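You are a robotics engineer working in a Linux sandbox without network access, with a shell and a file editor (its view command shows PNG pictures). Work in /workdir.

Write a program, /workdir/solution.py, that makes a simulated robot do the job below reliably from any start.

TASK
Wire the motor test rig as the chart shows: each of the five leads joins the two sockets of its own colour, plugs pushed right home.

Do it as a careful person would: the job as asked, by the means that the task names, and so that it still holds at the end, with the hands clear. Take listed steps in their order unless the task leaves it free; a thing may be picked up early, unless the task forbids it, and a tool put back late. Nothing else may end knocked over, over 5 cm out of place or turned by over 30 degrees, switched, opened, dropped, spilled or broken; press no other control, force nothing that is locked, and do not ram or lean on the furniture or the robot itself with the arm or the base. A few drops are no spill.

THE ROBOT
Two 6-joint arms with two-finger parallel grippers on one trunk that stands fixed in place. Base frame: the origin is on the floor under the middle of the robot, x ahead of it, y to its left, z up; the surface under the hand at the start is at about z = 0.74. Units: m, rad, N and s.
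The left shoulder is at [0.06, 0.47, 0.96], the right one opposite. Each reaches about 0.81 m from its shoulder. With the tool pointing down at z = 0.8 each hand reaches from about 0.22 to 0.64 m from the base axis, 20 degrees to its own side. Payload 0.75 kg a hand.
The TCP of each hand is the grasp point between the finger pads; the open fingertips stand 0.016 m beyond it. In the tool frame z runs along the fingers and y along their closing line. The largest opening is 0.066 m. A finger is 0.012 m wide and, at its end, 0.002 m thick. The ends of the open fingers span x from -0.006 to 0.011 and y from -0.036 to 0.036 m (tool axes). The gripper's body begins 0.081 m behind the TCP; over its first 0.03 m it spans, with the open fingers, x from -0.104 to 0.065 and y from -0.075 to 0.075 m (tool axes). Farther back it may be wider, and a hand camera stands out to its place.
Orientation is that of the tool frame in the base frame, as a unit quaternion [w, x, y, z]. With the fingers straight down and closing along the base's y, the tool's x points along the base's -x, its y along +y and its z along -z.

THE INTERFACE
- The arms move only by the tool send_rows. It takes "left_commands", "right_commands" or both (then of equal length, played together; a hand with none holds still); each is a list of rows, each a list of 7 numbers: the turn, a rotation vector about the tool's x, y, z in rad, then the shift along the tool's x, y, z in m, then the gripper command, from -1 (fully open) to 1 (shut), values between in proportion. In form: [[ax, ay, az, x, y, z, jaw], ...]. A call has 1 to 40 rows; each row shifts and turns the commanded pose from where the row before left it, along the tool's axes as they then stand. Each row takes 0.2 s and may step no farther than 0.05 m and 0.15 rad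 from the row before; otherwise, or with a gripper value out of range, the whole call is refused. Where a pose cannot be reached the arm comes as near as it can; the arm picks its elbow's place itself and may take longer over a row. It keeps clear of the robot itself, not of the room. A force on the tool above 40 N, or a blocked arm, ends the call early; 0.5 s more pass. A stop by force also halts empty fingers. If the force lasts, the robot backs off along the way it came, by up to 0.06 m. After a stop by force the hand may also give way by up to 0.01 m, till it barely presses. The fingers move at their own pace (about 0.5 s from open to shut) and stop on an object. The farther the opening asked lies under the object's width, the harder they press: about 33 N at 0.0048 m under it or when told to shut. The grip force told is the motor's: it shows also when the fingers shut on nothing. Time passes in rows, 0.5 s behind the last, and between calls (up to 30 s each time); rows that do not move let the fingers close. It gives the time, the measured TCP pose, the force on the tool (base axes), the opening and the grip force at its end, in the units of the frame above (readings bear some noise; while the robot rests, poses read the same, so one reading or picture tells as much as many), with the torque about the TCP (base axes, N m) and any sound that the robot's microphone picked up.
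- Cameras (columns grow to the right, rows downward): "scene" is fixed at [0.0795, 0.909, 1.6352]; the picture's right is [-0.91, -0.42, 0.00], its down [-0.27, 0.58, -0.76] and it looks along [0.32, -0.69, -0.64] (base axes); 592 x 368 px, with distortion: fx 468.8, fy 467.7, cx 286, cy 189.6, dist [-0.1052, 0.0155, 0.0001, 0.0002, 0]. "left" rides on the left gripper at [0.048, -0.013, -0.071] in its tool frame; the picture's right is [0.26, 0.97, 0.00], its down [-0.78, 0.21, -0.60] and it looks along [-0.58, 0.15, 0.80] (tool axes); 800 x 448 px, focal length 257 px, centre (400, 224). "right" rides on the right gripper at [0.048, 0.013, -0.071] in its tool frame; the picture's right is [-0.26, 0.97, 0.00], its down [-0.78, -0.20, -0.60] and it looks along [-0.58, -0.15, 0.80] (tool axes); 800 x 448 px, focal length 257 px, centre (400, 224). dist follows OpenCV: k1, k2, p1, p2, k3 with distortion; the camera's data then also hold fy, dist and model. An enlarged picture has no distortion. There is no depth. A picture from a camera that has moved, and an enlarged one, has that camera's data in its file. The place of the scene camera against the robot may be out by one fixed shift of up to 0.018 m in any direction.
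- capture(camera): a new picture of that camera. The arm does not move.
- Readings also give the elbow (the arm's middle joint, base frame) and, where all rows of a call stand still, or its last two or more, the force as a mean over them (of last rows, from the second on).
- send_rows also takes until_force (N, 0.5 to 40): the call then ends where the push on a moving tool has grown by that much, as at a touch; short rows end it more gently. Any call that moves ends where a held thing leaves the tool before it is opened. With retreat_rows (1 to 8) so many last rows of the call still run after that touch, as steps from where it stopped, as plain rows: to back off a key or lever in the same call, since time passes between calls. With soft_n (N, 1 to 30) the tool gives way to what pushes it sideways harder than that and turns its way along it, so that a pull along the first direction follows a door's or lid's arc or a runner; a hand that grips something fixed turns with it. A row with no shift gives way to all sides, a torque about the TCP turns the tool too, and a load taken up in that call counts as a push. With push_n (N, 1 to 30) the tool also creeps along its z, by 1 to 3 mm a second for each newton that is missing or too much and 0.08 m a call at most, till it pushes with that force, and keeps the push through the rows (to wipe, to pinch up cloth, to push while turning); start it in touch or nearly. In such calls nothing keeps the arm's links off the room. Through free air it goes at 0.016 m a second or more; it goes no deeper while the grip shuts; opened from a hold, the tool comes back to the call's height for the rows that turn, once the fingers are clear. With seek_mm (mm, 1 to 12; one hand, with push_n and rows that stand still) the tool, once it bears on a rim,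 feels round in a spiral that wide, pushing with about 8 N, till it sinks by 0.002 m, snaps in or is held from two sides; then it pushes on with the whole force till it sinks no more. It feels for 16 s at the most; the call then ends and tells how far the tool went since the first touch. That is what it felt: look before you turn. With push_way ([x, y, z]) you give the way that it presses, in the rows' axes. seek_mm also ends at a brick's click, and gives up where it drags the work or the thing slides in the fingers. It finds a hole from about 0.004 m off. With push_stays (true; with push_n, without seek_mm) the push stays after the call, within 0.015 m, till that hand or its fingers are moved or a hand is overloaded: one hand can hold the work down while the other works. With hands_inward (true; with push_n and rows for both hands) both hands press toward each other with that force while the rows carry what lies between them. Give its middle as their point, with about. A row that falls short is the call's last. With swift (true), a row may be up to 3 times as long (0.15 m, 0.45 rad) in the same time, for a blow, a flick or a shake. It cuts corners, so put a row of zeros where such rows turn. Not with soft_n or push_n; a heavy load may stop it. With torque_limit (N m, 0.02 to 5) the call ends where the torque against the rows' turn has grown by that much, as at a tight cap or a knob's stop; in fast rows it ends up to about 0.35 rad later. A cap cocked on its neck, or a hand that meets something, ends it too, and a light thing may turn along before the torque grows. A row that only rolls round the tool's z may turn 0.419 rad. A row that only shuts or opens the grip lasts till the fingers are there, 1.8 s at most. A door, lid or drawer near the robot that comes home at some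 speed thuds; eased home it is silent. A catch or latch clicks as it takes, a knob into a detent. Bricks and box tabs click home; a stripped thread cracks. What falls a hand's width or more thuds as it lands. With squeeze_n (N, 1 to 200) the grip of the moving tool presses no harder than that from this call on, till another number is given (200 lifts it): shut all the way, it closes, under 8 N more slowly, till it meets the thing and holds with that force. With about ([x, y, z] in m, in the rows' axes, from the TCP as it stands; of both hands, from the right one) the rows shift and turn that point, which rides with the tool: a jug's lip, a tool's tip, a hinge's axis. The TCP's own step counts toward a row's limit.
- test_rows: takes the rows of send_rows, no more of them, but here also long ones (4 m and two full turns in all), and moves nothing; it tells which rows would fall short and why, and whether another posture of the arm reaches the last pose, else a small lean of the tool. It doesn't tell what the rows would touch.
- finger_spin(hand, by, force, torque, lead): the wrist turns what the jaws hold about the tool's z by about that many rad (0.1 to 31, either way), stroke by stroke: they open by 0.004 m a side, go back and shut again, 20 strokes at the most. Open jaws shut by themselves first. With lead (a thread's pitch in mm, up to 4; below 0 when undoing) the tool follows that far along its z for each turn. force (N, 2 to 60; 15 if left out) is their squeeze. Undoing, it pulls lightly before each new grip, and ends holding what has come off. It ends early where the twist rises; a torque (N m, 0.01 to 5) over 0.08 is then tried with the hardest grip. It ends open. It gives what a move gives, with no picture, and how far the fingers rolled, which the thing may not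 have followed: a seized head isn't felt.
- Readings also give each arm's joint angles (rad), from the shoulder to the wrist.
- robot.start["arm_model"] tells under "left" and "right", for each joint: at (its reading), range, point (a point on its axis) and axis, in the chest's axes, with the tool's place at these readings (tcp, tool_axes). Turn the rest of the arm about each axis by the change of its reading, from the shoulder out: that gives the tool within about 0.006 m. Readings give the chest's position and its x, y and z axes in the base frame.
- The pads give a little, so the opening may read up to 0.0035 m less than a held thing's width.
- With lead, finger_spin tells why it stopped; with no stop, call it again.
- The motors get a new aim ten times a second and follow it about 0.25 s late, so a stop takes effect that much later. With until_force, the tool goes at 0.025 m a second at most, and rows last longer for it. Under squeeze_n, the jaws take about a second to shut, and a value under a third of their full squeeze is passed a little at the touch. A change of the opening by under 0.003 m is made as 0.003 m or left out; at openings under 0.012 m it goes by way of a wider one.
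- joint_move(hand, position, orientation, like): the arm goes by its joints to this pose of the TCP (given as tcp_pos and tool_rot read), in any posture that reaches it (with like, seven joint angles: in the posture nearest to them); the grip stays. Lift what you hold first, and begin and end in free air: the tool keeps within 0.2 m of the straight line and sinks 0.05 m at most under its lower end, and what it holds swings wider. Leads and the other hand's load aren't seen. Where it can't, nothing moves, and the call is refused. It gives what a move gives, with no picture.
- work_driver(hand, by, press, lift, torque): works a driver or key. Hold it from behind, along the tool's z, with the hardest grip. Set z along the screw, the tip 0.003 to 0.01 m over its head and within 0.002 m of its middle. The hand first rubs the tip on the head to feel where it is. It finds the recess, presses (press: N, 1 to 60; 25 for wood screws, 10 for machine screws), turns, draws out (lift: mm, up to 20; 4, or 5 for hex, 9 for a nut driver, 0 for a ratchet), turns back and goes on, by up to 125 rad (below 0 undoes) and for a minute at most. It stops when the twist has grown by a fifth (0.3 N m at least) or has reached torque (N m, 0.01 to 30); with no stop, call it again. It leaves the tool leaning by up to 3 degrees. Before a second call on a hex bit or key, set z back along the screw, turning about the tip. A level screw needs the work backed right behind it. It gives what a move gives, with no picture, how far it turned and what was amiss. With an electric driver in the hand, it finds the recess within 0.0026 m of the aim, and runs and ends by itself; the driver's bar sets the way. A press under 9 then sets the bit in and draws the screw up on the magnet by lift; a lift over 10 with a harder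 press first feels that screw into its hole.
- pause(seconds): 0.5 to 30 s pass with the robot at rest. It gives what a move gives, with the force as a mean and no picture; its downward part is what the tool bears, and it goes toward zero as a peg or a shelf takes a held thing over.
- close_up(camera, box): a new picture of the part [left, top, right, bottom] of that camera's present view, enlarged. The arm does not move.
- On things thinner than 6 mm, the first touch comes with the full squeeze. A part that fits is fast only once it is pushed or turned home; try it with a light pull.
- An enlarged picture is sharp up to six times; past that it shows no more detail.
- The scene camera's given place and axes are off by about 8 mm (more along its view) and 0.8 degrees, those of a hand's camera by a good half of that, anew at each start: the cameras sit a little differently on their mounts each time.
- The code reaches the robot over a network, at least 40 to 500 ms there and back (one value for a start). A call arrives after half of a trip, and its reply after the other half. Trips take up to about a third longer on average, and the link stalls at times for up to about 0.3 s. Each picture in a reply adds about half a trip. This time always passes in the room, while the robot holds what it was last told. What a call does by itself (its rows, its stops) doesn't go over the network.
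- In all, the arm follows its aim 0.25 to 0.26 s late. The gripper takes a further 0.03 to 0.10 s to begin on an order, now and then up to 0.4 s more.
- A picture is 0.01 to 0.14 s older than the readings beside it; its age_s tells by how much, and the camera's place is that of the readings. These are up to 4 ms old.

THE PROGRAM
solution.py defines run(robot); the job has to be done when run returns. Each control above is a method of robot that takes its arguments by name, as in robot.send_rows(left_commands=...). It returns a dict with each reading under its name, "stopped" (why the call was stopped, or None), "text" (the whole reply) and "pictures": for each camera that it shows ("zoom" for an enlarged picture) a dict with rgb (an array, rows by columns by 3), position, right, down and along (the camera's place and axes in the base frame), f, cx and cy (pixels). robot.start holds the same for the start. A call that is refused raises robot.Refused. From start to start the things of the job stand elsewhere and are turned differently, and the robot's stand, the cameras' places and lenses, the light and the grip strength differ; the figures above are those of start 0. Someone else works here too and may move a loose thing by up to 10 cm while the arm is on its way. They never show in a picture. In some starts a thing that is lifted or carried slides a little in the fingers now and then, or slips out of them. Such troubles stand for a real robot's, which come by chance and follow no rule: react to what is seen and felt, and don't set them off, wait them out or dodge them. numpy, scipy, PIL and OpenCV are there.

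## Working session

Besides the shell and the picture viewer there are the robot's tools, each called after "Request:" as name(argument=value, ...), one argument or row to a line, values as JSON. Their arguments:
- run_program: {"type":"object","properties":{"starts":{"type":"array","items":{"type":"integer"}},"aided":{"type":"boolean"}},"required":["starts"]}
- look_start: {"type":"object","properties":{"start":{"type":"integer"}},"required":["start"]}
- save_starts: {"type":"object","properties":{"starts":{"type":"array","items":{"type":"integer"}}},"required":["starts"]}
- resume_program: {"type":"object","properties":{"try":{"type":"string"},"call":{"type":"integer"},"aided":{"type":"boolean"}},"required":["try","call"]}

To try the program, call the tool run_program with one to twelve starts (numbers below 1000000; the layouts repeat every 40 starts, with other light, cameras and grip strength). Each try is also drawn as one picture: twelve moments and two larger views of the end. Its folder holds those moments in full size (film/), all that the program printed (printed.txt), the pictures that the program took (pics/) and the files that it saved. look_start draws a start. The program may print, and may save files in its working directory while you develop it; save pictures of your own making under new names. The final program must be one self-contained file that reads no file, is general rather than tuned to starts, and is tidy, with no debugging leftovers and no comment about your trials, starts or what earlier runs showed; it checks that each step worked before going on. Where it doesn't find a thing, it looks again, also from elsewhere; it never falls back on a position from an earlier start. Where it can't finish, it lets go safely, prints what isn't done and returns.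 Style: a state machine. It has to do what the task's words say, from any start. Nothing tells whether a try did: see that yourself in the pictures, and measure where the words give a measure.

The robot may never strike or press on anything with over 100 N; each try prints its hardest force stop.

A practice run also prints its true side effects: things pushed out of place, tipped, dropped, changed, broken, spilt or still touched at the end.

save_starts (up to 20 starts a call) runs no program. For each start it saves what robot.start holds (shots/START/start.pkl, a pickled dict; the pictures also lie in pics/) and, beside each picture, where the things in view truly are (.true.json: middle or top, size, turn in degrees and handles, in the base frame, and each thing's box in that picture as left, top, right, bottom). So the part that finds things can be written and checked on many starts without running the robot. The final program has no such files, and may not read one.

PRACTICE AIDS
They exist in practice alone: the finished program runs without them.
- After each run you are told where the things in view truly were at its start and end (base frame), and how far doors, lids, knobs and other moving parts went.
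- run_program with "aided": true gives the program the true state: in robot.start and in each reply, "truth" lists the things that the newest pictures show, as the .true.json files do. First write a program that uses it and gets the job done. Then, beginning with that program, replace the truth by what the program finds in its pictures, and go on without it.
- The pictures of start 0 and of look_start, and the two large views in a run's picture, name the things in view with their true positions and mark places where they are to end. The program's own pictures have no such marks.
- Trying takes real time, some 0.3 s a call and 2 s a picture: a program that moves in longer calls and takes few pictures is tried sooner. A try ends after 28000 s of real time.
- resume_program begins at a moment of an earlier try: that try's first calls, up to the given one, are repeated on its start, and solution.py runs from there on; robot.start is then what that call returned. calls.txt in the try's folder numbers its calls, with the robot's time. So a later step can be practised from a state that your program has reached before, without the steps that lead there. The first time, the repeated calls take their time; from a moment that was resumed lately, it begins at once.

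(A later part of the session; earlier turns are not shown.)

```bash
cd /workdir && cat src/00_head.py src/10_view.py src/15_fingers.py
```

```text
"""Wire the motor test rig: put both plugs of each lead into the sockets of its colour."""
import collections
import copy
import itertools

import cv2
import numpy as np
from scipy import ndimage
from scipy.spatial.transform import Rotation

HANDS = ("left", "right")
OTHER = {"left": "right", "right": "left"}
X, Y, Z = np.eye(3)
DEG = np.pi / 180
TABLE = 0.74


class Trouble(Exception):
    """A step didn't go as planned."""


# ---------------------------------------------------------------- geometry

def unit(v):
    v = np.asarray(v, float)
    return v / np.linalg.norm(v, axis=-1, keepdims=True)


def rot(vector):
    return cv2.Rodrigues(np.asarray(vector, float))[0]


def turn_of(R):
    return Rotation.from_matrix(R).as_rotvec()


def frame(R=np.eye(3), p=(0, 0, 0)):
    T = np.eye(4)
    T[:3, :3], T[:3, 3] = R, p
    return T


def inverse(T):
    return frame(T[:3, :3].T, -T[:3, :3].T @ T[:3, 3])


def apply(T, points):
    return np.asarray(points, float) @ T[:3, :3].T + T[:3, 3]


def nudge(x):
    """The frame with rotation vector x[:3] and shift x[3:6]."""
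    return frame(rot(x[:3]), x[3:6])


def shifted(T, shift):
    return frame(T[:3, :3], T[:3, 3] + shift)


def raised(T, height):
    return shifted(T, max(0.0, height - T[2, 3]) * Z)


def gap(A, B):
    """Distance and angle between two frames."""
    return np.linalg.norm(A[:3, 3] - B[:3, 3]), np.linalg.norm(turn_of(A[:3, :3].T @ B[:3, :3]))


def difference(A, B):
    """The turn and the shift from one frame to another, in the first one's axes."""
    D = inverse(A) @ B
    return np.r_[turn_of(D[:3, :3]), D[:3, 3]]


def blend(A, B, s):
    R = A[:3, :3] @ rot(s * turn_of(A[:3, :3].T @ B[:3, :3]))
    return frame(R, (1 - s) * A[:3, 3] + s * B[:3, 3])


def tool_axes(heading, tilt, roll=0.0):
    """Tool axes for a level plug that points along `heading`: the fingers lean forward
    by `tilt` and the hand is rolled about the plug by `roll`."""
    return rot(Z * heading) @ rot(X * roll) @ rot(-Y * tilt) @ np.diag([-1.0, 1.0, -1.0])


class Kinematics:
    """Six joints with a spherical wrist, taken from the robot's own arm model."""

    def __init__(self, model, chest):
        real = [0, 1, 3, 4, 5, 6]
        points = np.array(model["point"])[real]
        axes = np.array(model["axis"])[real]
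        tcp = np.array(model["tcp"])
        for j, angle in enumerate(np.array(model["at"])[real]):
            R = rot(-angle * unit(axes[j]))
            points[j + 1:] = (points[j + 1:] - points[j]) @ R.T + points[j]
            axes[j + 1:] = axes[j + 1:] @ R.T
            tcp = R @ (tcp - points[j]) + points[j]
        self.limits = np.array(model["range"])[real]
        self.signs = np.sign(axes.sum(axis=1))
        self.upper = (points[2] - points[1]) * [1, 0, 1]
        self.fore = points[4, 2] - points[2, 2]
        self.zeros, self.tool, self.base = np.zeros(6), frame(p=(tcp[2] - points[4, 2]) * Z), frame(p=points[1] + chest)

    def altered(self, errors):
        """The same arm with its joints' zeros, its tool and its base off by six errors each."""
        other = copy.copy(self)
        other.zeros, other.tool, other.base = errors[:6], self.tool @ nudge(errors[6:12]), self.base @ nudge(errors[12:])
        return other

    def chain(self, q):
        """The frames after each joint, and the tool's."""
        links = [(0 * Z, Z), (0 * Z, Y), (self.upper, Y), (0 * Z, Z), (self.fore * Z, Y), (0 * Z, Z)]
        T, frames = self.base, []
        for (shift, axis), angle in zip(links, (q + self.zeros) * self.signs):
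            T = T @ frame(rot(axis * angle), shift)
            frames.append(T)
        return frames + [T @ self.tool]

    def forward(self, q):
        return self.chain(q)[-1]

    def solve(self, T, nearest=False):
        """Joint angles with the elbow up and the wrist bent downward; out of reach None, or the nearest."""
        T = inverse(self.base) @ T @ inverse(self.tool)
        w = T[:3, 3]
        upper, reach = np.linalg.norm(self.upper), np.linalg.norm(w)
        bend = (reach ** 2 - upper ** 2 - self.fore ** 2) / (2 * upper * self.fore)
        if abs(bend) >= 0.98 and not nearest:
            return None
        bend, offset = np.arccos(np.clip(bend, -1, 0.98)), np.arctan2(self.upper[0], self.upper[2])
        waist = np.arctan2(w[1], w[0])
        lift = (np.arctan2(np.hypot(w[0], w[1]), w[2]) - offset
                - np.arctan2(self.fore * np.sin(bend), upper + self.fore * np.cos(bend)))
        M = (rot(Z * waist) @ rot(Y * (lift + bend + offset))).T @ T[:3, :3]
        wrist = [np.arctan2(M[1, 2], M[0, 2]), np.arccos(np.clip(M[2, 2], -1, 1)), np.arctan2(M[2, 1], -M[2, 0])]
        return np.array([waist, lift, bend + offset] + wrist) * self.signs - self.zeros

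    def axes(self, frames):
        return np.array([F[:3, k] * sign for F, k, sign in zip(frames, (2, 1, 1, 2, 1, 2), self.signs)])

    def levers(self, q, point):
        """How a point on the hand moves with each joint."""
        frames = self.chain(q)
        return np.cross(self.axes(frames), [point - F[:3, 3] for F in frames[:6]])

    def way(self, start, end, step):
        """Poses from one to another, without the first: the TCP goes straight while the wrist turns evenly."""
        a, b = self.solve(start, True), self.solve(end, True)
        n = int(np.ceil(max(gap(start, end)[0] / step, np.linalg.norm(b - a) / 0.14, 1)))
        poses = []
        for s in np.arange(1, n) / n:
            q, point = a + s * (b - a), start[:3, 3] + s * (end[:3, 3] - start[:3, 3])
            for _ in range(4):
                tcp = self.forward(q)[:3, 3]
                J = self.levers(q, tcp)[:3]
                q[:3] += np.linalg.solve(J @ J.T + 4e-4 * np.eye(3), J @ (point - tcp))
            poses.append(self.forward(q))
        return poses + [end]


# ---------------------------------------------------------------- pictures

class View:
    """One picture and its camera. `T` is the camera's frame (right, down, along)."""

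    def __init__(self, picture):
        self.rgb = np.asarray(picture["rgb"], np.float32) / 255
        self.height, self.width = self.rgb.shape[:2]
        axes = np.array([picture["right"], picture["down"], picture["along"]], float).T
        self.read = frame(Rotation.from_matrix(axes).as_matrix(), picture["position"])
        self.T = self.read
        self.f = np.array([picture["f"], picture.get("fy", picture["f"])], float)
        self.centre = np.array([picture["cx"], picture["cy"]], float) - 0.5
        self.dist = picture.get("dist")
        self.free = np.ones((self.height, self.width), np.float32)
        self.channels, self.likenesses = {}, {}

    def pixels(self, local):
        """Pixels of points given in the camera's frame."""
        xy = local[..., :2] / np.maximum(local[..., 2:], 1e-3)
        if self.dist is not None:
            r2 = np.minimum((xy ** 2).sum(-1, keepdims=True), 2.0)
            xy = xy * (1 + self.dist[0] * r2 + self.dist[1] * r2 ** 2)
        return xy * self.f + self.centre

    def project(self, points, T=None):
        return self.pixels(apply(inverse(self.T if T is None else T), points))

    def rays(self, uv):
        seen = (np.asarray(uv, float) - self.centre) / self.f
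        xy = seen
        for _ in range(8 if self.dist is not None else 0):
            r2 = (xy ** 2).sum(-1, keepdims=True)
            xy = seen / (1 + self.dist[0] * r2 + self.dist[1] * r2 ** 2)
        return np.concatenate([xy, np.ones_like(xy[..., :1])], -1) @ self.T[:3, :3].T

    def cast(self, uv, height):
        d = self.rays(uv)
        return self.T[:3, 3] + d * (height - self.T[2, 3]) / d[..., 2:]

    def scale(self, point):
        """Pixels per metre at a point."""
        return self.f[0] / max(apply(inverse(self.T), point)[2], 1e-3)

    def without(self, solids, margin):
        """This picture with what lies behind these convex solids, widened by `margin` metres, as not seen."""
        view = copy.copy(self)
        view.free = self.free.copy()
        for solid in solids:
            local = apply(inverse(self.T), solid)
            ahead, behind = local[local[:, 2] > 0.004], local[local[:, 2] <= 0.004]
            if not len(ahead):
                continue
            cuts = [a + (b - a) * (a[2] - 0.004) / (a[2] - b[2]) for a in ahead for b in behind]
            wide = (np.vstack([ahead] + cuts)[:, None] + margin * np.array([X, -X, Y, -Y])).reshape(-1, 3)
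            hull = cv2.convexHull(np.clip(self.pixels(wide), -2e4, 2e4).round().astype(np.int32))
            cv2.fillConvexPoly(view.free, hull, 0.0)
        return view

    def shows(self, points):
        return (sample(self.free, self.project(points)) > 0.5) & (apply(inverse(self.T), points)[:, 2] > 0.02)

    def channel(self, name):
        if name not in self.channels:
            self.channels[name] = cv2.GaussianBlur(colour_channel(self.rgb, name), (0, 0), 0.7)
        return self.channels[name]

    def likeness(self, colour):
        """1 where the picture has a lead's colour, -1 where it hasn't, near 0 where something hides it."""
        if not self.likenesses:
            seen = self.rgb[::4, ::4][self.free[::4, ::4] > 0] if self.free[::4, ::4].any() else self.rgb[0]
            white = np.median(seen[seen.min(1) >= np.percentile(seen.min(1), 70)], axis=0)
            r, g, b = cv2.split(cv2.GaussianBlur(self.rgb, (0, 0), 0.6) / np.maximum(white, 0.05))
            top = np.maximum(np.maximum(r, g), b) + 0.1
            levels = {"red": (r - np.maximum(g, b)) / top / 0.24, "green": (g - np.maximum(r, b)) / top / 0.15,
                      "blue": (b - np.maximum(r, g)) / top / 0.2, "yellow": (np.minimum(r, g) - b) / top / 0.28}
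            levels["black"] = np.minimum((1 - top) / 0.45, 2.2 - np.max(list(levels.values()), axis=0))
            levels["gold"] = levels["yellow"] * 2.5
            likenesses = {name: np.clip(2.5 * (level - 1), -1, 1) for name, level in levels.items()}
            leads = np.max([likenesses[name] for name in COLOURS], axis=0)
            covered = cv2.dilate((leads > 0).astype(np.uint8), np.ones((3, 3))) > 0
            for name, likeness in likenesses.items():
                self.likenesses[name] = np.where(covered, np.maximum(likeness, -0.3), likeness)
        return self.likenesses[colour] * self.free


def colour_channel(rgb, name):
    """A picture that is bright where the named colour is."""
    r, g, b = np.moveaxis(rgb, -1, 0)
    return np.ascontiguousarray({
        "white": lambda: np.minimum(np.minimum(r, g), b),
        "black": lambda: -np.maximum(np.maximum(r, g), b),
        "red": lambda: r - np.maximum(g, b),
        "green": lambda: g - (r + b) / 2,
        "blue": lambda: b - (r + g) / 2,
        "yellow": lambda: (r + g) / 2 - b,
    }[name]())


def sample(image, uv, outside=0.0):
    uv = np.asarray(uv, np.float32)
    flat = uv.reshape(-1, uv.shape[-2], 2) if uv.ndim > 2 else uv[None]
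    out = cv2.remap(image, np.ascontiguousarray(flat), None, cv2.INTER_LINEAR,
                    borderMode=cv2.BORDER_CONSTANT, borderValue=[outside] * 4)
    return out.reshape(uv.shape[:-1] + image.shape[2:])


def find_edges(image, free, uv, normals, reach, least):
    """Look along each normal for the place where the picture falls most steeply.
    Gives the offsets, which of them were found, and which could be looked for at all."""
    reach = int(np.ceil(max(reach, 2)))
    steps = np.arange(-reach - 2, reach + 3, dtype=np.float32)
    path = uv[:, None] + normals[:, None] * steps[None, :, None]
    profile, usable = sample(image, path), sample(free, path) > 0.99
    fall = (profile[:, :-2] - profile[:, 2:]) * (usable[:, :-2] & usable[:, 2:])
    peak = (fall[:, 1:-1] >= fall[:, :-2]) & (fall[:, 1:-1] > fall[:, 2:]) & usable[:, :-4] & usable[:, 4:]
    nearness = np.exp(-0.7 * (steps[2:-2] / reach) ** 2)
    merit = fall[:, 1:-1] * peak * nearness
    k, n = merit.argmax(1) + 1, np.arange(len(uv))
    a, b, c = fall[n, k - 1], fall[n, k], fall[n, k + 1]
    offsets = steps[k + 1] + np.clip(0.5 * (a - c) / np.minimum(a - 2 * b + c, -1e-6), -0.5, 0.5)
    visible = usable[:, reach:reach + 5].all(1)
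    return offsets, visible & (merit.max(1) > 0) & (b > least), visible


def refine(residuals, x, spread, prior=None, rounds=4):
    """Robust Gauss-Newton. `residuals` are in units of their noise; the parameters are
    held to `prior` within `spread`. Gives the parameters and their covariance."""
    x, spread = np.array(x, float), np.asarray(spread, float)
    prior = np.zeros_like(x) if prior is None else prior
    for _ in range(rounds):
        r = residuals(x)
        J = np.stack([(residuals(x + 1e-5 * e) - r) / 1e-5 for e in np.eye(len(x))], 1)
        w = 1 / (1 + (r / 2) ** 2)
        H = J.T @ (J * w[:, None]) + np.diag(spread ** -2.0)
        x = x - np.linalg.solve(H, J.T @ (w * r) + (x - prior) / spread ** 2)
    return x, np.linalg.inv(H)


def normals_of(uv, ahead):
    """Unit normals to the left of the way from `uv` to `ahead`."""
    d = ahead - uv
    return np.stack([d[:, 1], -d[:, 0]], 1) / np.maximum(np.linalg.norm(d, axis=1, keepdims=True), 1e-9)


# ---------------------------------------------------------------- the hand

# The finger on the tool's +y side, from its inner face, as two convex solids.
FINGER = [np.array([[0.009, 0, 0.015], [-0.001, 0, 0.015], [0.009, 0.002, 0.015], [-0.001, 0.002, 0.015],
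                    [0.022, 0.027, -0.045], [0.022, 0.0075, -0.045],
                    [-0.029, 0.0076, -0.066], [-0.029, 0.027, -0.066]]),
          np.array([[x, y, z] for y in (0.0078, 0.027) for x, z in
                    ((0.022, -0.043), (0.029, -0.049), (0.031, -0.056), (0.022, -0.072), (-0.02, -0.072))])]
FINGER_EDGES = [((0.0148, 0.0135, -0.0128), (0.0092, 0.0023, 0.0142)),
                ((0.0083, -0.0002, 0.0147), (0.0001, -0.0002, 0.0147)),
                ((-0.001, -0.0001, 0.0138), (-0.0147, 0.0036, -0.0252))]
PAD = np.array([0.004, 0.0, 0.015])
WIDEST = 0.066


def box(x, y, z):
    return np.array(list(itertools.product(x, y, z)), float)


PALM = [box((-0.045, 0.065), (-0.075, 0.075), (-0.081, -0.135)), box((-0.104, -0.04), (-0.025, 0.025), (-0.081, -0.15)),
        box((0.035, 0.068), (-0.028, 0.028), (-0.06, -0.09)), box((-0.04, 0.04), (-0.04, 0.04), (-0.135, -0.24))]


def finger_solids(width):
    return [(solid + Y * width / 2) * [1, side, 1] for solid in FINGER for side in (1, -1)]


def skeleton(solids, spacing):
    """Points along the edges and diagonals of some solids."""
    return np.vstack([np.linspace(a, b, int(np.linalg.norm(b - a) / spacing) + 2)
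                      for solid in solids for a, b in itertools.combinations(solid, 2)])


def find_mount(view, mount, width):
    """Where the camera really sits on the hand, from the outline of the open fingers: its frame in the tool's."""
    t = np.linspace(0, 1, 20)[:, None]
    points = np.vstack([np.add(a, np.subtract(b, a) * t) for a, b in FINGER_EDGES]) + Y * width / 2
    ways = np.repeat([1e-3 * np.subtract(b, a) for a, b in FINGER_EDGES], len(t), axis=0)
    mirror = np.array([1, -1, 1])
    points, ways = np.vstack([points, points * mirror]), np.vstack([ways, -ways * mirror])

    def outline(T):
        uv = view.project(points, T)
        return uv, -normals_of(uv, view.project(points + ways, T))

    light = cv2.GaussianBlur(np.minimum(view.rgb.max(2), 0.5), (0, 0), 1.5)
    shifts = box(*[np.arange(-0.015, 0.0151, 0.001)] * 3)
    uv, normal = view.pixels(apply(inverse(mount), points[None, ::2] - shifts[:, None])), outline(mount)[1][::2]
    contrast = sample(light, uv + 3 * normal, 0.2) - sample(light, uv - 3 * normal, 0.2)
    x = np.r_[0, 0, 0, shifts[np.sqrt(np.clip(contrast, 0, 1)).mean(1).argmax()]]
    for reach in (5, 3, 2):
        uv, normal = outline(nudge(x) @ mount)
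        offsets, found, _ = find_edges(view.channel("black"), view.free, uv, normal, reach, 0.04)
        target = uv + normal * offsets[:, None]
        x, _ = refine(lambda x: ((view.project(points, nudge(x) @ mount) - target) * normal).sum(1)[found] * 6 / reach,
                      x, [0.005] * 3 + [0.02] * 3)
    return nudge(x) @ mount
```

```bash
cd /workdir && cat src/30_plug.py src/35_cord.py src/70_bench.py
```

```text
# ---------------------------------------------------------------- plugs

# A plug's frame has its origin on the shoulder and x along the pin. Profiles are (x, radius).
BODY = [(-0.030, 0.0047), (-0.029, 0.0055), (-0.001, 0.0055), (0.0, 0.0047)]
TAIL = [(-0.038, 0.0027), (-0.030, 0.0036)]
PIN = [(0.0, 0.0019), (0.014, 0.0019), (0.016, 0.0008)]
PIN_LENGTH = 0.016
PLUG_RADIUS = 0.0055


def lathe(profile):
    a = np.linspace(0, 2 * np.pi, 48, endpoint=False)
    return np.array([[x, r * np.cos(t), r * np.sin(t)] for x, r in profile for t in a])


PARTS = [lathe(BODY), lathe(TAIL), lathe(PIN)]


def plug_frame(shoulder, heading, pitch=0.0):
    return frame(rot(Z * heading) @ rot(-Y * pitch), shoulder)


def heading_of(T):
    return np.arctan2(T[1, 0], T[0, 0])


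def plug_hulls(view, plug):
    """For each part of a plug, its outline in the picture and the model points on it."""
    hulls = []
    for points in PARTS:
        uv = view.project(apply(plug, points)).astype(np.float32)
        k = cv2.convexHull(uv, returnPoints=False, clockwise=False)[:, 0]
        hulls.append((uv[k], points[k]))
    return hulls


def plug_outline(view, plug, spacing):
    """Points round a plug's outline: in its frame, in the picture, their normals, and their part."""
    hulls, found = plug_hulls(view, plug), []
    for part, (uv, points) in enumerate(hulls):
        uv, points = np.vstack([uv, uv[:1]]), np.vstack([points, points[:1]])
        along = np.r_[0, np.cumsum(np.linalg.norm(np.diff(uv, axis=0), axis=1))]
        s = np.arange(0, along[-1], max(spacing, along[-1] / 150))
        k = np.clip(np.searchsorted(along, s, "right") - 1, 0, len(uv) - 2)
        model = np.stack([np.interp(s, along, c) for c in points.T], 1)
        pixel, normal = view.project(apply(plug, model)), normals_of(uv[k], uv[k + 1])
        keep = np.ones(len(s), bool)
        for other, (hull, _) in enumerate(hulls):
            if other != part:
                keep &= [cv2.pointPolygonTest(hull, tuple(p), False) < 0 for p in pixel + 2 * normal]
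        found.append((model[keep], pixel[keep], normal[keep], np.full(keep.sum(), part)))
    return [np.concatenate(column) for column in zip(*found)]


def fit_plug(view, colour, guess, spread, reaches, with_pin=True):
    """Lay a plug's outline on the edges of a picture. `spread` tells how far it may turn and shift
    from the guess. Gives its frame and the share of the visible outline that was found."""
    x, scale = np.zeros(6), view.scale(guess[:3, 3])
    for reach in reaches:
        pixels = max(2.0, reach * scale)
        model, uv, normal, part = plug_outline(view, guess @ nudge(x), max(1.5, 0.001 * scale))
        edges = np.array([find_edges(view.channel(colour), view.free, uv, normal, pixels, 0.04),
                          find_edges(view.channel("yellow"), view.free, uv, normal, pixels, 0.025)])
        offsets, found, visible = np.where(part < 2, edges[0], edges[1] * with_pin)
        found, target = found > 0, uv + normal * offsets[:, None]
        if found.sum() < 12:
            return guess, 0.0
        x, _ = refine(lambda x: ((view.project(apply(guess @ nudge(x), model)) - target) * normal).sum(1)[found]
                      / (0.4 * pixels), x, spread, rounds=3)
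    return guess @ nudge(x), (found & (abs(offsets) < 0.6 * pixels)).sum() / max(visible.sum(), 12)


def stencil(*patches):
    """Points beside a plug's axis, as rows of (along, across, weight)."""
    return np.array([(x / 1000, y / 1000, weight / len(xs) / len(ys))
                     for xs, ys, weight in patches for x in xs for y in ys])


COLOUR_STENCIL = stencil((range(-28, 0, 4), (-3.5, 0, 3.5), 0.36), ((-33, -36, -40, -44), (0,), 0.08),
                         (range(-28, 0, 4), (-8.5, 8.5), -0.22), ((-38, -42), (-5.5, 5.5), -0.06),
                         ((8, 12), (-4.5, 4.5), -0.08), ((22, 26), (0,), -0.04))
GOLD_STENCIL = stencil(((8, 10, 12, 14), (0,), 0.1), ((10, 14), (-4.5, 4.5), -0.06))
REAR_STENCIL = stencil((range(-29, -19), (-4.3, 4.3), 0.35), (range(-36, -8, 3), (0,), 0.2),
                       (range(-42, -32), (-4.7, 4.7), -0.3), (range(-30, -14, 3), (-8, 8), -0.15))


def match(view, colour, pattern, shoulders, axes):
    """How well a colour follows a stencil laid along each of these plugs."""
    across = unit(np.cross(axes, shoulders - view.T[:3, 3]))
    x, y, weight = pattern.T
    points = shoulders[:, None] + x[:, None] * axes[:, None] + y[:, None] * across[:, None]
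    return sample(view.likeness(colour), view.project(points)) @ weight


def plug_merits(view, colour, shoulders, axes):
    """How much the picture looks like a plug at each of these places; 1 at best."""
    return match(view, colour, COLOUR_STENCIL, shoulders, axes) + match(view, "gold", GOLD_STENCIL, shoulders, axes)


def bench_map(view, colour, height, xs, ys):
    """A colour's likeness on a level plane, with rows along `xs` and columns along `ys`."""
    points = np.stack(np.broadcast_arrays(xs[:, None], ys, height), -1)
    local = apply(inverse(view.T), points)
    return sample(view.likeness(colour), view.pixels(local)) * (local[..., 2] > 0.02)


def fit_lying(view, colour, guess):
    """The plug that lies on the bench near a guess: its frame, and how sure it is."""
    slides, best = box(np.arange(-0.006, 0.0061, 0.001), np.arange(-0.004, 0.0041, 0.001), [0]), (-np.inf, None)
    for turn in np.arange(-9, 10, 3) * DEG:
        plug = guess @ frame(p=-0.015 * X) @ plug_frame(0 * X, turn) @ frame(p=0.015 * X)
        shifts = slides @ plug[:3, :3].T
        merits = outline_merits(view, colour, plug, shifts)
        best = max(best, (merits.max(), shifted(plug, shifts[merits.argmax()])), key=lambda choice: choice[0])
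    plug, share = fit_plug(view, colour, best[1], [1e-3, 0.02, 0.1, 0.003, 0.003, 0.0005], (0.0015, 0.001))
    return plug, (plug_merits(view, colour, plug[None, :3, 3], plug[None, :3, 0])[0] + share) / 2


def lying_plugs(view, colour, height, area):
    """The plugs of a colour that lie on the bench within an area (x0, x1, y0, y1), as (frame, merit)."""
    xs, ys = np.arange(area[0], area[1], 0.0015), np.arange(area[2], area[3], 0.0015)
    flat = bench_map(view, colour, height, xs, ys)
    core, around = cv2.GaussianBlur(flat, (0, 0), 2.0), cv2.GaussianBlur(flat, (0, 0), 7.0)
    stout = np.where(core > 0.35, core - around, 0)
    peaks = np.argwhere((stout > 0.55) & (stout == ndimage.maximum_filter(stout, 11)))
    heading, along, across = (grid.ravel() for grid in np.meshgrid(
        np.arange(0, 360, 10) * DEG, np.arange(0.003, 0.028, 0.003), (-0.0015, 0, 0.0015)))
    axes = np.stack([np.cos(heading), np.sin(heading), 0 * heading], 1)
    found = []
    for i, j in sorted(peaks, key=lambda peak: -stout[tuple(peak)])[:12]:
        shoulders = [xs[i], ys[j], height] + along[:, None] * axes + across[:, None] * np.cross(Z, axes)
        merits = plug_merits(view, colour, shoulders, axes)
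        ahead = axes @ axes[merits.argmax()] > 0
        for k in (np.where(ahead, merits, -1).argmax(), np.where(ahead, -1, merits).argmax()):
            if merits[k] > max(0.45, merits.max() - 0.15):
                found.append(fit_lying(view, colour, plug_frame(shoulders[k], heading[k])))
    return distinct(found)


def middle_of(plug):
    return apply(plug, [-0.015, 0, 0])


def distinct(found):
    """Keep the best of the findings (frame, merit) that lie at one place."""
    kept = []
    for plug, merit in sorted(found, key=lambda finding: -finding[1]):
        if all(np.linalg.norm(middle_of(plug) - middle_of(other)) > 0.014 for other, _ in kept):
            kept.append((plug, merit))
    return kept


def outline_merits(view, colour, plug, shifts):
    """How well the picture's edges follow a plug's outline, with the plug moved by each of these shifts."""
    scale = view.scale(plug[:3, 3])
    model, _, normal, part = plug_outline(view, plug, max(1.0, 0.0008 * scale))
    uv, side = view.project(apply(plug, model) + shifts[:, None]), normal * max(1.0, 0.0005 * scale)
    falls = [sample(view.channel(name), uv - side) - sample(view.channel(name), uv + side) for name in (colour, "yellow")]
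    shown = sample(view.free, uv - side) * sample(view.free, uv + side)
    return (shown * (np.tanh(np.maximum(np.where(part < 2, *falls), 0) / 0.08) - 0.4)).sum(1) / 50


def held_plug(view, colour, tool, guess):
    """Where a plug sits between the fingers: its frame in the tool's, and how well it fits.
    It may have slid along the pads, or turned between them."""
    grip = apply(inverse(guess), PAD)[0] * X
    slides = box(np.arange(-0.012, 0.0121, 0.0008), [0], np.arange(-0.004, 0.0041, 0.001))
    doubt = 0.02 * np.log1p((slides[:, 0] / 0.002) ** 2) + 0.03 * np.log1p((slides[:, 2] / 0.001) ** 2)
    best = (-np.inf, None)
    for pitch in np.r_[-60:-15:3, -15:15:1.5, 15:61:3] * DEG:
        plug = tool @ guess @ frame(p=grip) @ plug_frame(0 * X, 0, pitch) @ frame(p=-grip)
        shifts = slides @ plug[:3, :3].T
        merits = outline_merits(view, colour, plug, shifts) - doubt - 0.02 * np.log1p((pitch / 0.05) ** 2)
        best = max(best, (merits.max(), shifted(plug, shifts[merits.argmax()])), key=lambda choice: choice[0])
    plug, share = fit_plug(view, colour, best[1], [1e-3, 0.02, 0.015, 0.001, 0.0005, 0.0007], (0.001, 0.0007, 0.0005))
    trace("   merit", round(best[0], 2), level=1)
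    return inverse(tool) @ plug, share


def plug_in_socket(view, colour, socket):
    """How far a socket's plug stands out from home, or None if no plug is seen there, and whether that is
    seen clearly. Its cord may pull it askew, and its shoulder doesn't show against the socket's ring."""
    outs, turns = (grid.ravel() for grid in np.meshgrid(np.arange(-0.002, 0.0165, 0.001), np.arange(-18, 19, 2) * DEG))
    axes = np.c_[np.cos(turns), np.sin(turns), 0 * turns] @ socket[:3, :3].T
    merits = match(view, colour, REAR_STENCIL, socket[:3, 3] - outs[:, None] * axes, axes) - turns ** 2
    guess = socket @ plug_frame(0 * X, turns[merits.argmax()]) @ frame(p=-outs[merits.argmax()] * X)
    view = view.without([apply(socket, box((-0.004, 0.002), (-0.01, 0.01), (-0.006, 0.007)))], 0)
    plug, share = fit_plug(view, colour, guess, [1e-3, 0.002, 0.04, 0.003, 0.0007, 0.0003], (0.002, 0.001, 0.0007), False)
    out = -apply(inverse(socket), plug[:3, 3])[0]
    trace("socket", round(merits.max(), 2), round(share, 2), mm([out]), round(turns[merits.argmax()] / DEG))
    return (out if merits.max() + share > 0.8 else None), share > 0.7


def seated_solid(k):
    """The room that a plug in socket `k` takes up, in the rig's frame."""
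    return box((-0.045, 0), SOCKET_POINTS[k, 1] + np.array([-0.006, 0.006]), (-0.006, 0.006))


# ---------------------------------------------------------------- cords

CORD, CORD_RADIUS, CORD_STEP = 0.32, 0.002, 0.006
TAIL_END = -0.038 * X
RING = np.array([[r * np.cos(a), r * np.sin(a), 0] for r in (0.3, 0.65, 1) for a in np.arange(0, 360, 30) * DEG])


def likeness_in(views, colour, points):
    """A colour's likeness at these points, from several pictures together."""
    each = np.array([sample(view.likeness(colour), view.project(points)) for view in views])
    return np.where(each.max(0) > 0, each.max(0), each.min(0))


def covered(views, colour, points):
    """Whether any other lead than this one shows at these points."""
    return np.max([likeness_in(views, other, points) for other in COLOURS if other != colour], axis=0) > 0.7


def clutter(views, colour, points, radius):
    """The share of the bench round each point that the other leads cover."""
    return covered(views, colour, points[:, None] + radius * RING).mean(1)


def follow_cord(views, colour, plug, table):
    """The way of a cord from its plug's tail on: points CORD_STEP apart, and how well each is seen."""
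    bends, tail = np.linspace(-0.45, 0.45, 7), apply(plug, TAIL_END)
    ways, headings, merits = tail[None, None], np.array([heading_of(plug) + np.pi]), np.zeros(1)
    for length in np.arange(CORD_STEP, CORD, CORD_STEP):
        merits, headings = (merits[:, None] - 2 * bends ** 2).ravel(), (headings[:, None] + bends).ravel()
        ways, axes = np.repeat(ways, len(bends), 0), np.stack([np.cos(headings), np.sin(headings), 0 * headings], 1)
        ahead = ways[:, -1] + CORD_STEP * axes
        ahead[:, 2] = np.interp(length, (0.02, 0.15), (tail[2], table + CORD_RADIUS))
        seen = likeness_in(views, colour, ahead[:, None] + np.cross(Z, axes)[:, None] * [[-0.0014], [0], [0.0014]]).mean(1)
        again = np.linalg.norm(ways[:, :-2] - ahead[:, None], axis=2).min(1, initial=1) < CORD_STEP
        merits += np.where(again, -0.5, seen)
        order = np.argsort(-merits)
        cells = np.round(np.c_[ahead[:, :2] / 0.0015, headings / 0.3])[order]
        keep = order[np.sort(np.unique(cells, axis=0, return_index=True)[1])[:500]]
        ways, headings, merits = np.concatenate([ways, ahead[:, None]], 1)[keep], headings[keep], merits[keep]
    return ways[0], likeness_in(views, colour, ways[0])


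def trailed(point, ways, length):
    """Where a thing at `point` ends when a cord of this length draws it along each of these ways."""
    for ahead in ways:
        slack = point - ahead
        point = ahead + slack * np.minimum(1, length / (np.linalg.norm(slack, axis=1, keepdims=True) + 1e-9))
    return point


def crosses(a, b, c, d):
    """Whether the line from a to b and the one from c to d cross, seen from above."""
    def left(p, q, r):
        return np.cross(q - p, r - p)[2] > 0
    return left(a, b, c) != left(a, b, d) and left(c, d, a) != left(c, d, b)


def blocks(m, points):
    """Whether a plug in socket `m` keeps the fingers from plugs at these points of the rig's frame."""
    return (points[..., 0] > -0.065) & (abs(points[..., 1] - SOCKET_POINTS[m, 1]) < 0.06)


def traps(colour, points, k):
    """Whether the finished lead of this colour lies round these points of the rig's frame,
    or between them and socket `k`."""
    left, right = [y for other, _, y in SOCKETS if other == colour]
    reach, target = 0.045 + 0.42 * np.sqrt(CORD ** 2 - (left - right) ** 2), SOCKET_POINTS[k, 1]
    if (colour in SUPPLY) != (SOCKETS[k][0] in SUPPLY):
        left, right = (np.inf, right) if target < right else (left, -np.inf)
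    x, y = points[..., 0], points[..., 1]
    return (x > -reach) & (y > right - 0.025) & (y < left + 0.025) & (colour != SOCKETS[k][0])


# ---------------------------------------------------------------- what lies on the bench

LOOK_DISTANCE, LOOK_SIZE = 0.22, 0.085
LANDMARKS = np.array([[0.016, 0, 0], [-0.015, 0.009, 0], [-0.015, -0.009, 0], [-0.045, 0, 0]])
FOOTPRINT = box(np.arange(-0.002, 0.0111, 0.001), (-0.012, -0.0105, -0.009, -0.0075, 0.0075, 0.009, 0.0105, 0.012), [-0.003])
PLUG_TOP = box(np.arange(-0.029, 0, 0.001), (-0.003, -0.0015, 0, 0.0015, 0.003), [0.002])


class Lying:
    """A plug on the bench. `crowding` tells, for each of BACKS, how much lies where the fingers would go;
    it is `buried` if another lead lies over it."""

    def __init__(self, colour, plug, merit=1.0, view=None):
        self.colour, self.frame, self.merit = colour, plug, merit
        self.middle, self.fresh = middle_of(plug), True
        self.crowding, self.buried = np.zeros(len(BACKS)), False
        if view:
            self.crowding = covered([view], colour, apply(plug, FOOTPRINT - np.outer(BACKS, X)[:, None])).mean(1)
            self.buried = covered([view], colour, apply(plug, PLUG_TOP)).mean() > 0.06


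class Bench:
    """The loose plugs, as last seen."""

    def __init__(self, station):
        self.station, self.plugs = station, []

    def loose(self, colour):
        return [plug for plug in self.plugs if plug.colour == colour]

    def missing(self, colour):
        return len(self.loose(colour)) < len(self.station.open_sockets(colour))

    def near(self, old, reach):
        """The freshly seen plug that is the same as an old one, or None."""
        plugs = [plug for plug in self.loose(old.colour) if plug.fresh and np.linalg.norm(plug.middle - old.middle) < reach]
        return plugs[0] if plugs else None

    def forget(self, plug):
        self.plugs = [other for other in self.plugs if other is not plug]

    def disturb(self):
        for plug in self.plugs:
            plug.fresh = False

    def read(self, view, point, reach):
        """Take in what a picture shows within `reach` of a point. Gives it with the rig masked."""
        station = self.station
        view = view.without([apply(station.rig, solid) for solid in RIG_SOLIDS] + station.seated_solids(), 0.0)
        area = (point[0] - reach, point[0] + reach, point[1] - reach, point[1] + reach)
        shown = [plug for plug in self.plugs if view.shows(apply(plug.frame, LANDMARKS)).mean() > 0.5
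                 and abs(plug.middle - point).max() < reach - 0.02]
        self.plugs = [plug for plug in self.plugs if plug not in shown or not view.shows(apply(plug.frame, LANDMARKS)).all()]
        for colour in filter(station.open_sockets, COLOURS):
            known = [fit_lying(view, colour, self.flat(plug.frame)) for plug in shown if plug.colour == colour]
            found = lying_plugs(view, colour, station.table + PLUG_RADIUS, area)
            for plug, merit in distinct(found + [(plug, merit + 0.08) for plug, merit in known]):
                trace("  saw", colour, mm(middle_of(plug)[:2]), round(heading_of(plug) / DEG), round(merit, 2), level=1)
                if merit > 0.68:
                    self.note(Lying(colour, plug, merit, view))
        return view

    def flat(self, plug):
        """This plug's frame, level on the bench."""
        return plug_frame([*plug[:2, 3], self.station.table + PLUG_RADIUS], heading_of(plug))

    def note(self, new):
        same = [plug for plug in self.loose(new.colour) if np.linalg.norm(plug.middle - new.middle) < 0.02]
        if all(not plug.fresh or plug.merit < new.merit + 0.1 for plug in same):
            self.plugs = [plug for plug in self.plugs if plug not in same] + [new]
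        ranked = sorted(self.loose(new.colour), key=lambda plug: -plug.merit - 0.15 * plug.fresh)
        self.plugs = [plug for plug in self.plugs if plug not in ranked[len(self.station.open_sockets(new.colour)):]]

    def look_at(self, point, turn=0.0):
        arm = self.station.view_from_above(point, LOOK_DISTANCE, turn)
        return self.read(self.station.look(arm, point, LOOK_SIZE), point, 0.17)

    def cord(self, colour, plug, views):
        """Look along a plug's cord. Gives its points, how well each is seen, and the pictures."""
        views, point = list(views), apply(plug, -0.1 * X)
        for _ in range(4):
            views.append(self.look_at(np.r_[point[:2], self.station.table]))
            cord, seen = follow_cord(views, colour, plug, self.station.table)
            hidden = ndimage.minimum_filter1d(~np.any([view.shows(cord) for view in views], axis=0), 5)[8:-8]
            if not hidden.any():
                break
            point = cord[12 + hidden.argmax()]
        return cord, seen, views

    def spots(self):
        """Points from which the whole bench in front of the rig is seen, in an order that is short to go."""
        rows = self.station.rig[0, 3] - np.array([0.04, 0.14, 0.24])
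        return [np.array([x, y, self.station.table]) for n, y in enumerate((-0.36, -0.18, 0, 0.18, 0.36))
                for x in rows[::(-1) ** n]]
```

```bash
cd /workdir && cat src/40_arm.py src/50_station.py
```

```text
# ---------------------------------------------------------------- the arms

# The robot keeps this outline of the open hand clear of its body, whose front is a wall.
GUARDED = skeleton(finger_solids(0.064) + [box((-0.02, 0.014), (-0.074, 0.074), (-0.078, -0.098)),
                                           box((0, 0.06), (-0.012, 0.012), (-0.077, -0.1))], 0.012)
BODY_FRONT, BODY_TOP = 0.172, 0.832
STIFFNESS = np.array([85, 260, 250, 45, 80, 15])
MOST_LEAD = 0.115


class Arm:
    """One arm. It reads a little off, so it has two kinematics: `told` for readings and commands, and `real`."""

    def __init__(self, hand, start):
        self.hand, self.side = hand, 1 if hand == "left" else -1
        self.real = self.told = Kinematics(start["arm_model"][hand], np.array(start["chest position"]))
        self.take(start)
        self.command, self.lag, self.opening = self.read, np.zeros(6), WIDEST
        view = View(start["pictures"][hand])
        self.lens = inverse(self.read) @ view.read
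        self.camera, self.caution = find_mount(view, self.lens, self.width), 0.006
        self.optics = view.f[0], view.centre + 0.5, np.array([view.width, view.height])

    def take(self, reply):
        w, x, y, z = reply[self.hand + "_tool_rot"]
        self.read = frame(Rotation.from_quat([x, y, z, w]).as_matrix(), reply[self.hand + "_tcp_pos"])
        self.width = reply[self.hand + "_gripper_width"]
        self.force = np.array(reply[self.hand + "_ft_force"])

    @property
    def pose(self):
        return self.as_real(self.read)

    @property
    def trailing(self):
        """How far the joints now lie behind their command, through friction and sag."""
        return self.told.solve(self.command, True) - self.told.solve(self.read, True)

    def as_real(self, read):
        return self.real.forward(self.told.solve(read, True))

    def as_read(self, pose):
        return self.told.forward(self.real.solve(pose, True))

    def leading(self, pose, force=0 * X, at=0 * X):
        """The command that brings the soft joints to a pose, bearing with `force` at the point `at`."""
        q = self.real.solve(pose, True)
        give = self.real.levers(q, at) @ force / STIFFNESS
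        give *= min(1.0, MOST_LEAD / max(abs(self.lag + give).max(), 1e-6))
        return self.told.forward(q + self.lag + give)

    def ease(self, pose):
        """How far the arm is from its limits at this pose, in rad or their like; below zero out of reach."""
        q = self.real.solve(pose)
        if q is None:
            return -1.0
        low, high = self.told.limits.T
        x, y, _ = apply(pose, -self.told.tool[:3, 3])
        ease = min((q - low).min(), (high - q).min(), q[2] - 0.4, q[4] - 0.15, max(x - 0.15, y * self.side - 0.22) / 0.15)
        if pose[0, 3] < BODY_FRONT + 0.16:
            x, _, z = apply(self.as_read(pose), GUARDED).T
            clearance = (x - BODY_FRONT + 4 * np.maximum(z - BODY_TOP, 0)).min()
            ease = min(ease, 0.08 + 30 * (clearance - self.caution))
        return ease

    def window(self, target, size):
        """The part of the camera's picture that shows `size` metres round a target."""
        f, centre, whole = self.optics
        local = apply(inverse(self.pose @ self.camera), target)
        half = whole * np.clip(f * size / max(local[2], 0.01) / whole[1], 1 / 12, 1 / 2)
        middle = np.clip(centre + f * local[:2] / max(local[2], 0.01), half, whole - half)
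        return [float(edge) for edge in (*(middle - half), *(middle + half))]

    def view(self, picture):
        """A picture from this hand, with its camera where it really is and the fingers masked."""
        view = View(picture)
        view.joints = self.told.solve(view.read @ inverse(self.lens), True)
        tool = self.real.forward(view.joints)
        view.T = tool @ self.camera
        return view.without([apply(tool, solid) for solid in finger_solids(self.width)], 0.0007)

    def camera_slopes(self, q):
        """The camera's frame at these joint readings, and how each of the errors turns and shifts it."""
        *frames, tool = self.real.chain(q)
        camera = tool @ self.camera
        parts = [slopes(camera, self.real.axes(frames), [F[:3, 3] for F in frames], np.zeros((0, 3)))]
        return camera, np.hstack(parts + [slopes(camera, F[:3, :3].T, F[:3, 3], F[:3, :3].T) for F in (tool, self.real.base)])


def slopes(T, axes, pivots, ways):
    """How the frame T turns and shifts, in its own axes, with turns about `axes` and shifts along `ways`."""
    turns = np.vstack([axes, np.zeros_like(ways)])
    shifts = np.vstack([np.cross(axes, T[:3, 3] - np.array(pivots)), ways])
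    return np.hstack([turns @ T[:3, :3], shifts @ T[:3, :3]]).T


class Calibration:
    """The rig's place and both arms' errors, fitted to all the views of the rig so far."""
    ARM_SPREAD = np.r_[20, 20, 20, 50, 30, 50, 4, 4, 4, 1.2, 0.8, 1.2, 7, 12, 1, 2.5, 2.5, 4] / 1000
    SPREAD = np.r_[0.05, 0.1, 0.1, 0.001, ARM_SPREAD, ARM_SPREAD]
    NOISE = np.diag([0.002] * 3 + [0.0006] * 3) ** 2

    def __init__(self, arms, rig):
        self.arms, self.sights = arms, []
        self.prior = np.r_[0, rig[:2, 3], TABLE + SOCKET_HEIGHT, np.zeros(36)]
        self.x, self.covariance = self.prior, np.diag(self.SPREAD ** 2)

    @property
    def rig(self):
        return frame(rot(Z * self.x[0]), self.x[1:4])

    def predict(self, arm, q):
        """The camera's frame in the rig's, and its slopes."""
        camera, by_arm = arm.camera_slopes(q)
        J, k = np.zeros((6, 40)), 4 + 18 * HANDS.index(arm.hand)
        J[:, :4], J[:, k:k + 18] = -slopes(camera, [Z], [self.x[1:4]], np.eye(3)), by_arm
        return inverse(self.rig) @ camera, J

    def doubt(self, arm, q):
        """Covariance of the camera's frame against the rig."""
        J = self.predict(arm, q)[1]
        return J @ self.covariance @ J.T + self.NOISE

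    def add(self, arm, q, camera, covariance):
        """Take in one more view, unless it goes against the others."""
        seen = inverse(self.rig) @ camera
        miss = difference(self.predict(arm, q)[0], seen)
        if miss @ np.linalg.solve(self.doubt(arm, q) + covariance, miss) > 40:
            return False
        self.sights.append((arm, q, seen, np.linalg.inv(covariance + self.NOISE)))
        for _ in range(3):
            H, g = np.diag(self.SPREAD ** -2), (self.prior - self.x) / self.SPREAD ** 2
            for arm, q, seen, weight in self.sights:
                predicted, J = self.predict(arm, q)
                miss = difference(predicted, seen)
                if seen is not self.sights[-1][2] or _:
                    weight = weight / (1 + miss @ weight @ miss / 20)
                H, g = H + J.T @ weight @ J, g + J.T @ weight @ miss
            self.covariance = np.linalg.inv(H)
            self.x = self.x + self.covariance @ g
            for hand, errors in zip(HANDS, self.x[4:].reshape(2, 18)):
                self.arms[hand].real = self.arms[hand].told.altered(errors)
        return True


# ---------------------------------------------------------------- moving and looking

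TRAVEL_HEIGHT = TABLE + 0.16


def aimed(arm, target, heading, tilt, distance, pixel):
    """The pose that shows `target` at a distance in the direction `pixel` (right, down; per unit along)."""
    R = tool_axes(heading, tilt)
    return frame(R, target - R @ apply(arm.camera, distance * unit([*pixel, 1])))


def park_pose(arm):
    return frame(tool_axes(0, 0), [0.28, 0.42 * arm.side, 1.0])


class Station:
    """The robot with its two arms and their cameras. One arm works while the other is parked."""

    def __init__(self, robot):
        self.robot = robot
        self.arms = {hand: Arm(hand, robot.start) for hand in HANDS}
        self.calibration = None
        self.seated = []
        self.heard = ""

    @property
    def rig(self):
        return self.calibration.rig

    @property
    def table(self):
        return self.rig[2, 3] - SOCKET_HEIGHT

    def socket(self, k):
        return self.rig @ frame(p=SOCKET_POINTS[k])

    def open_sockets(self, colour):
        return [k for k, socket in enumerate(SOCKETS) if socket[0] == colour and k not in self.seated]

    def seated_solids(self):
        return [apply(self.rig, seated_solid(k)) for k in self.seated]

    def take(self, arm, reply):
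        for each in self.arms.values():
            each.take(reply)
        self.heard += str(reply.get("heard", ""))
        if reply["stopped"] or "out of reach" in reply["text"]:
            arm.command = arm.read
            arm.caution += 0.003 * ("robot's body" in reply["text"])
            raise Trouble(reply["stopped"] or "the arm fell short")

    def steer(self, arm, commands, rest):
        """Lead the commanded pose through these poses, and rest for so many rows."""
        rows, jaw = [], 1 - 2 * arm.opening / WIDEST
        for command in commands:
            n = int(np.ceil(max(*np.divide(gap(arm.command, command), (0.048, 0.145)), 1)))
            steps = [blend(arm.command, command, k / n) for k in range(n + 1)]
            rows += [difference(a, b) for a, b in zip(steps, steps[1:])]
            arm.command = command
        rows = [[*map(float, row), float(jaw)] for row in rows + [np.zeros(6)] * rest]
        for k in range(0, len(rows), 40):
            self.take(arm, self.robot.send_rows(**{arm.hand + "_commands": rows[k:k + 40]}))

    def grip(self, arm, opening):
        arm.opening = opening
        self.steer(arm, [], 4)

    def move(self, arm, *poses, step=0.035, rest=1):
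        start, path = arm.as_real(arm.command), []
        for pose in poses:
            path += arm.real.way(start, pose, step)
            start = pose
        self.steer(arm, [arm.as_read(pose) for pose in path], rest)
        arm.lag = arm.trailing
        distance, angle = gap(arm.read, arm.command)
        if distance > 0.045 or angle > 0.2:
            raise Trouble("the arm is held back")

    def track(self, arm, pose, learn=0.5, rest=1):
        """One short step that goes on the way the arm came, with the command ahead by the joints' lag."""
        self.steer(arm, [arm.leading(pose)], rest)
        arm.lag = arm.lag + learn * (arm.trailing - arm.lag)

    def travel(self, arm, goal):
        """Go over everything on the bench to a pose, with the other arm out of the way."""
        self.park(self.arms[OTHER[arm.hand]])
        self.move(arm, raised(arm.pose, TRAVEL_HEIGHT), raised(goal, TRAVEL_HEIGHT), goal, rest=3)

    def park(self, arm):
        if gap(arm.pose, park_pose(arm))[0] > 0.05:
            self.move(arm, raised(arm.pose, TRAVEL_HEIGHT), park_pose(arm), step=0.045)

    def reset(self, arm):
        """Bring an empty arm back to its parking place and posture, by its joints."""
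        pose = park_pose(arm)
        x, y, z, w = map(float, Rotation.from_matrix(pose[:3, :3]).as_quat())
        like = np.insert(arm.told.solve(pose), 2, 0).tolist()
        self.take(arm, self.robot.joint_move(hand=arm.hand, position=pose[:3, 3].tolist(),
                                             orientation=[w, x, y, z], like=like))
        arm.command = pose

    def look(self, arm, target=None, size=0.0):
        """A picture from a hand, whole or enlarged to show `size` metres round a target."""
        if target is None:
            picture = self.robot.capture(camera=arm.hand)["pictures"][arm.hand]
        else:
            picture = self.robot.close_up(camera=arm.hand, box=arm.window(target, size))["pictures"]["zoom"]
        return arm.view(picture)

    def calibrate(self, view, arm):
        """Use the rig in a picture to correct the arms' errors. Gives the rig's frame in the camera's, or None."""
        if self.calibration is None:
            found = search_rig(view, TABLE + SOCKET_HEIGHT)
            if found is None:
                return None
            self.calibration = Calibration(self.arms, found[0])
        view = view.without(self.seated_solids(), 0.001)
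        distance = np.linalg.norm(view.T[:3, 3] - self.rig[:3, 3])
        doubt = np.diag(self.calibration.doubt(arm, view.joints))
        reach = 2.5 * np.sqrt(doubt[:2].sum() * distance ** 2 + doubt[3:5].sum())
        if reach > 0.015:
            found = search_rig(view, self.rig[2, 3])
            if found:
                view.T, reach = self.rig @ inverse(found[0]) @ found[1], 0.004
        covariance = fit_rig(view, self.rig, min(reach, 0.02), (0.03, 0.01))
        seen = inverse(view.T) @ self.rig
        if covariance is not None and self.calibration.add(arm, view.joints, view.T, covariance):
            return seen
        if not self.calibration.sights:
            self.calibration = None
        return None

    def sight_rig(self, arm):
        """Where the rig is, as this arm reckons in its present posture."""
        seen = self.calibrate(self.look(arm), arm)
        trace("sight", seen is not None and mm(difference(self.rig, arm.pose @ arm.camera @ seen)))
        return self.rig if seen is None else arm.pose @ arm.camera @ seen

    def inspect(self, arm, k):
        """Look closely at a socket. Gives what `plug_in_socket` does."""
        rig = self.sight_rig(arm)
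        view = self.look(arm, apply(rig, SOCKET_POINTS[k] - 0.02 * X), 0.035)
        panel = view.without([apply(rig, seated_solid(m)) for m in self.seated], 0.001)
        fit_rig(panel, rig, 0, (0.001, 0.002))
        view.T = panel.T
        return plug_in_socket(view, SOCKETS[k][0], rig @ frame(p=SOCKET_POINTS[k]))

    def view_from_above(self, point, distance, turn=0.0):
        """Bring the better placed hand over a point, looking down on it. Gives the arm."""
        choices = []
        for arm, heading, tilt in itertools.product(self.arms.values(), (0, -25, 25), (0, 12, 24)):
            pose = aimed(arm, point, turn + heading * DEG, tilt * DEG, distance, (0, -0.5))
            at_work = gap(arm.pose, park_pose(arm))[0] > 0.05
            choices.append((min(arm.ease(pose), 0.3) + 0.05 * at_work - 0.002 * (tilt + abs(heading)), arm, pose))
        _, arm, pose = max(choices, key=lambda choice: choice[0])
        self.travel(arm, pose)
        return arm

    def survey(self, arm):
        """Look at the rig from several sides till this arm knows its own errors. True if it does."""
        for y, heading, distance in ((0, 20, 0.36), (0.1, 10, 0.3), (-0.05, 35, 0.3), (0.15, 0, 0.38), (0.05, 25, 0.42)):
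            target = np.array([0.5, y * arm.side, TABLE + SOCKET_HEIGHT])
            self.travel(arm, aimed(arm, target, -heading * arm.side * DEG, 35 * DEG, distance, (0.04, -0.5)))
            view = self.look(arm)
            if self.calibrate(view, arm) is not None:
                break
        else:
            return False
        poses, sockets, good = [], apply(self.rig, SOCKET_POINTS), [True]
        for back, y, up, heading, tilt in itertools.product(
                (0.1, 0.17, 0.24), (0, 0.12, 0.24), (0.06, 0.1), (-75, -40, 0, 40, 75), (20, 35)):
            pose = frame(tool_axes(heading * DEG, tilt * DEG), [self.rig[0, 3] - back, y * arm.side, self.rig[2, 3] + up])
            shown = (sample(view.free, view.project(sockets, pose @ arm.camera)) > 0).sum()
            if min(arm.ease(pose), arm.ease(raised(pose, TRAVEL_HEIGHT))) > 0.2 and shown >= 5:
                poses.append(pose)
        while poses and sum(good) < 7 and len(good) < 13:
            poses.sort(key=lambda pose: np.linalg.slogdet(self.calibration.doubt(arm, arm.real.solve(pose, True)))[1])
            self.travel(arm, poses.pop(-1 if good[-1] else len(poses) // 3))
            good.append(self.calibrate(self.look(arm), arm) is not None)
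        trace("survey", sum(good), len(good), self.calibration.x[:4], mm(self.calibration.x[4 + 18 * HANDS.index(arm.hand):][:18]))
        return sum(good) >= 4
```

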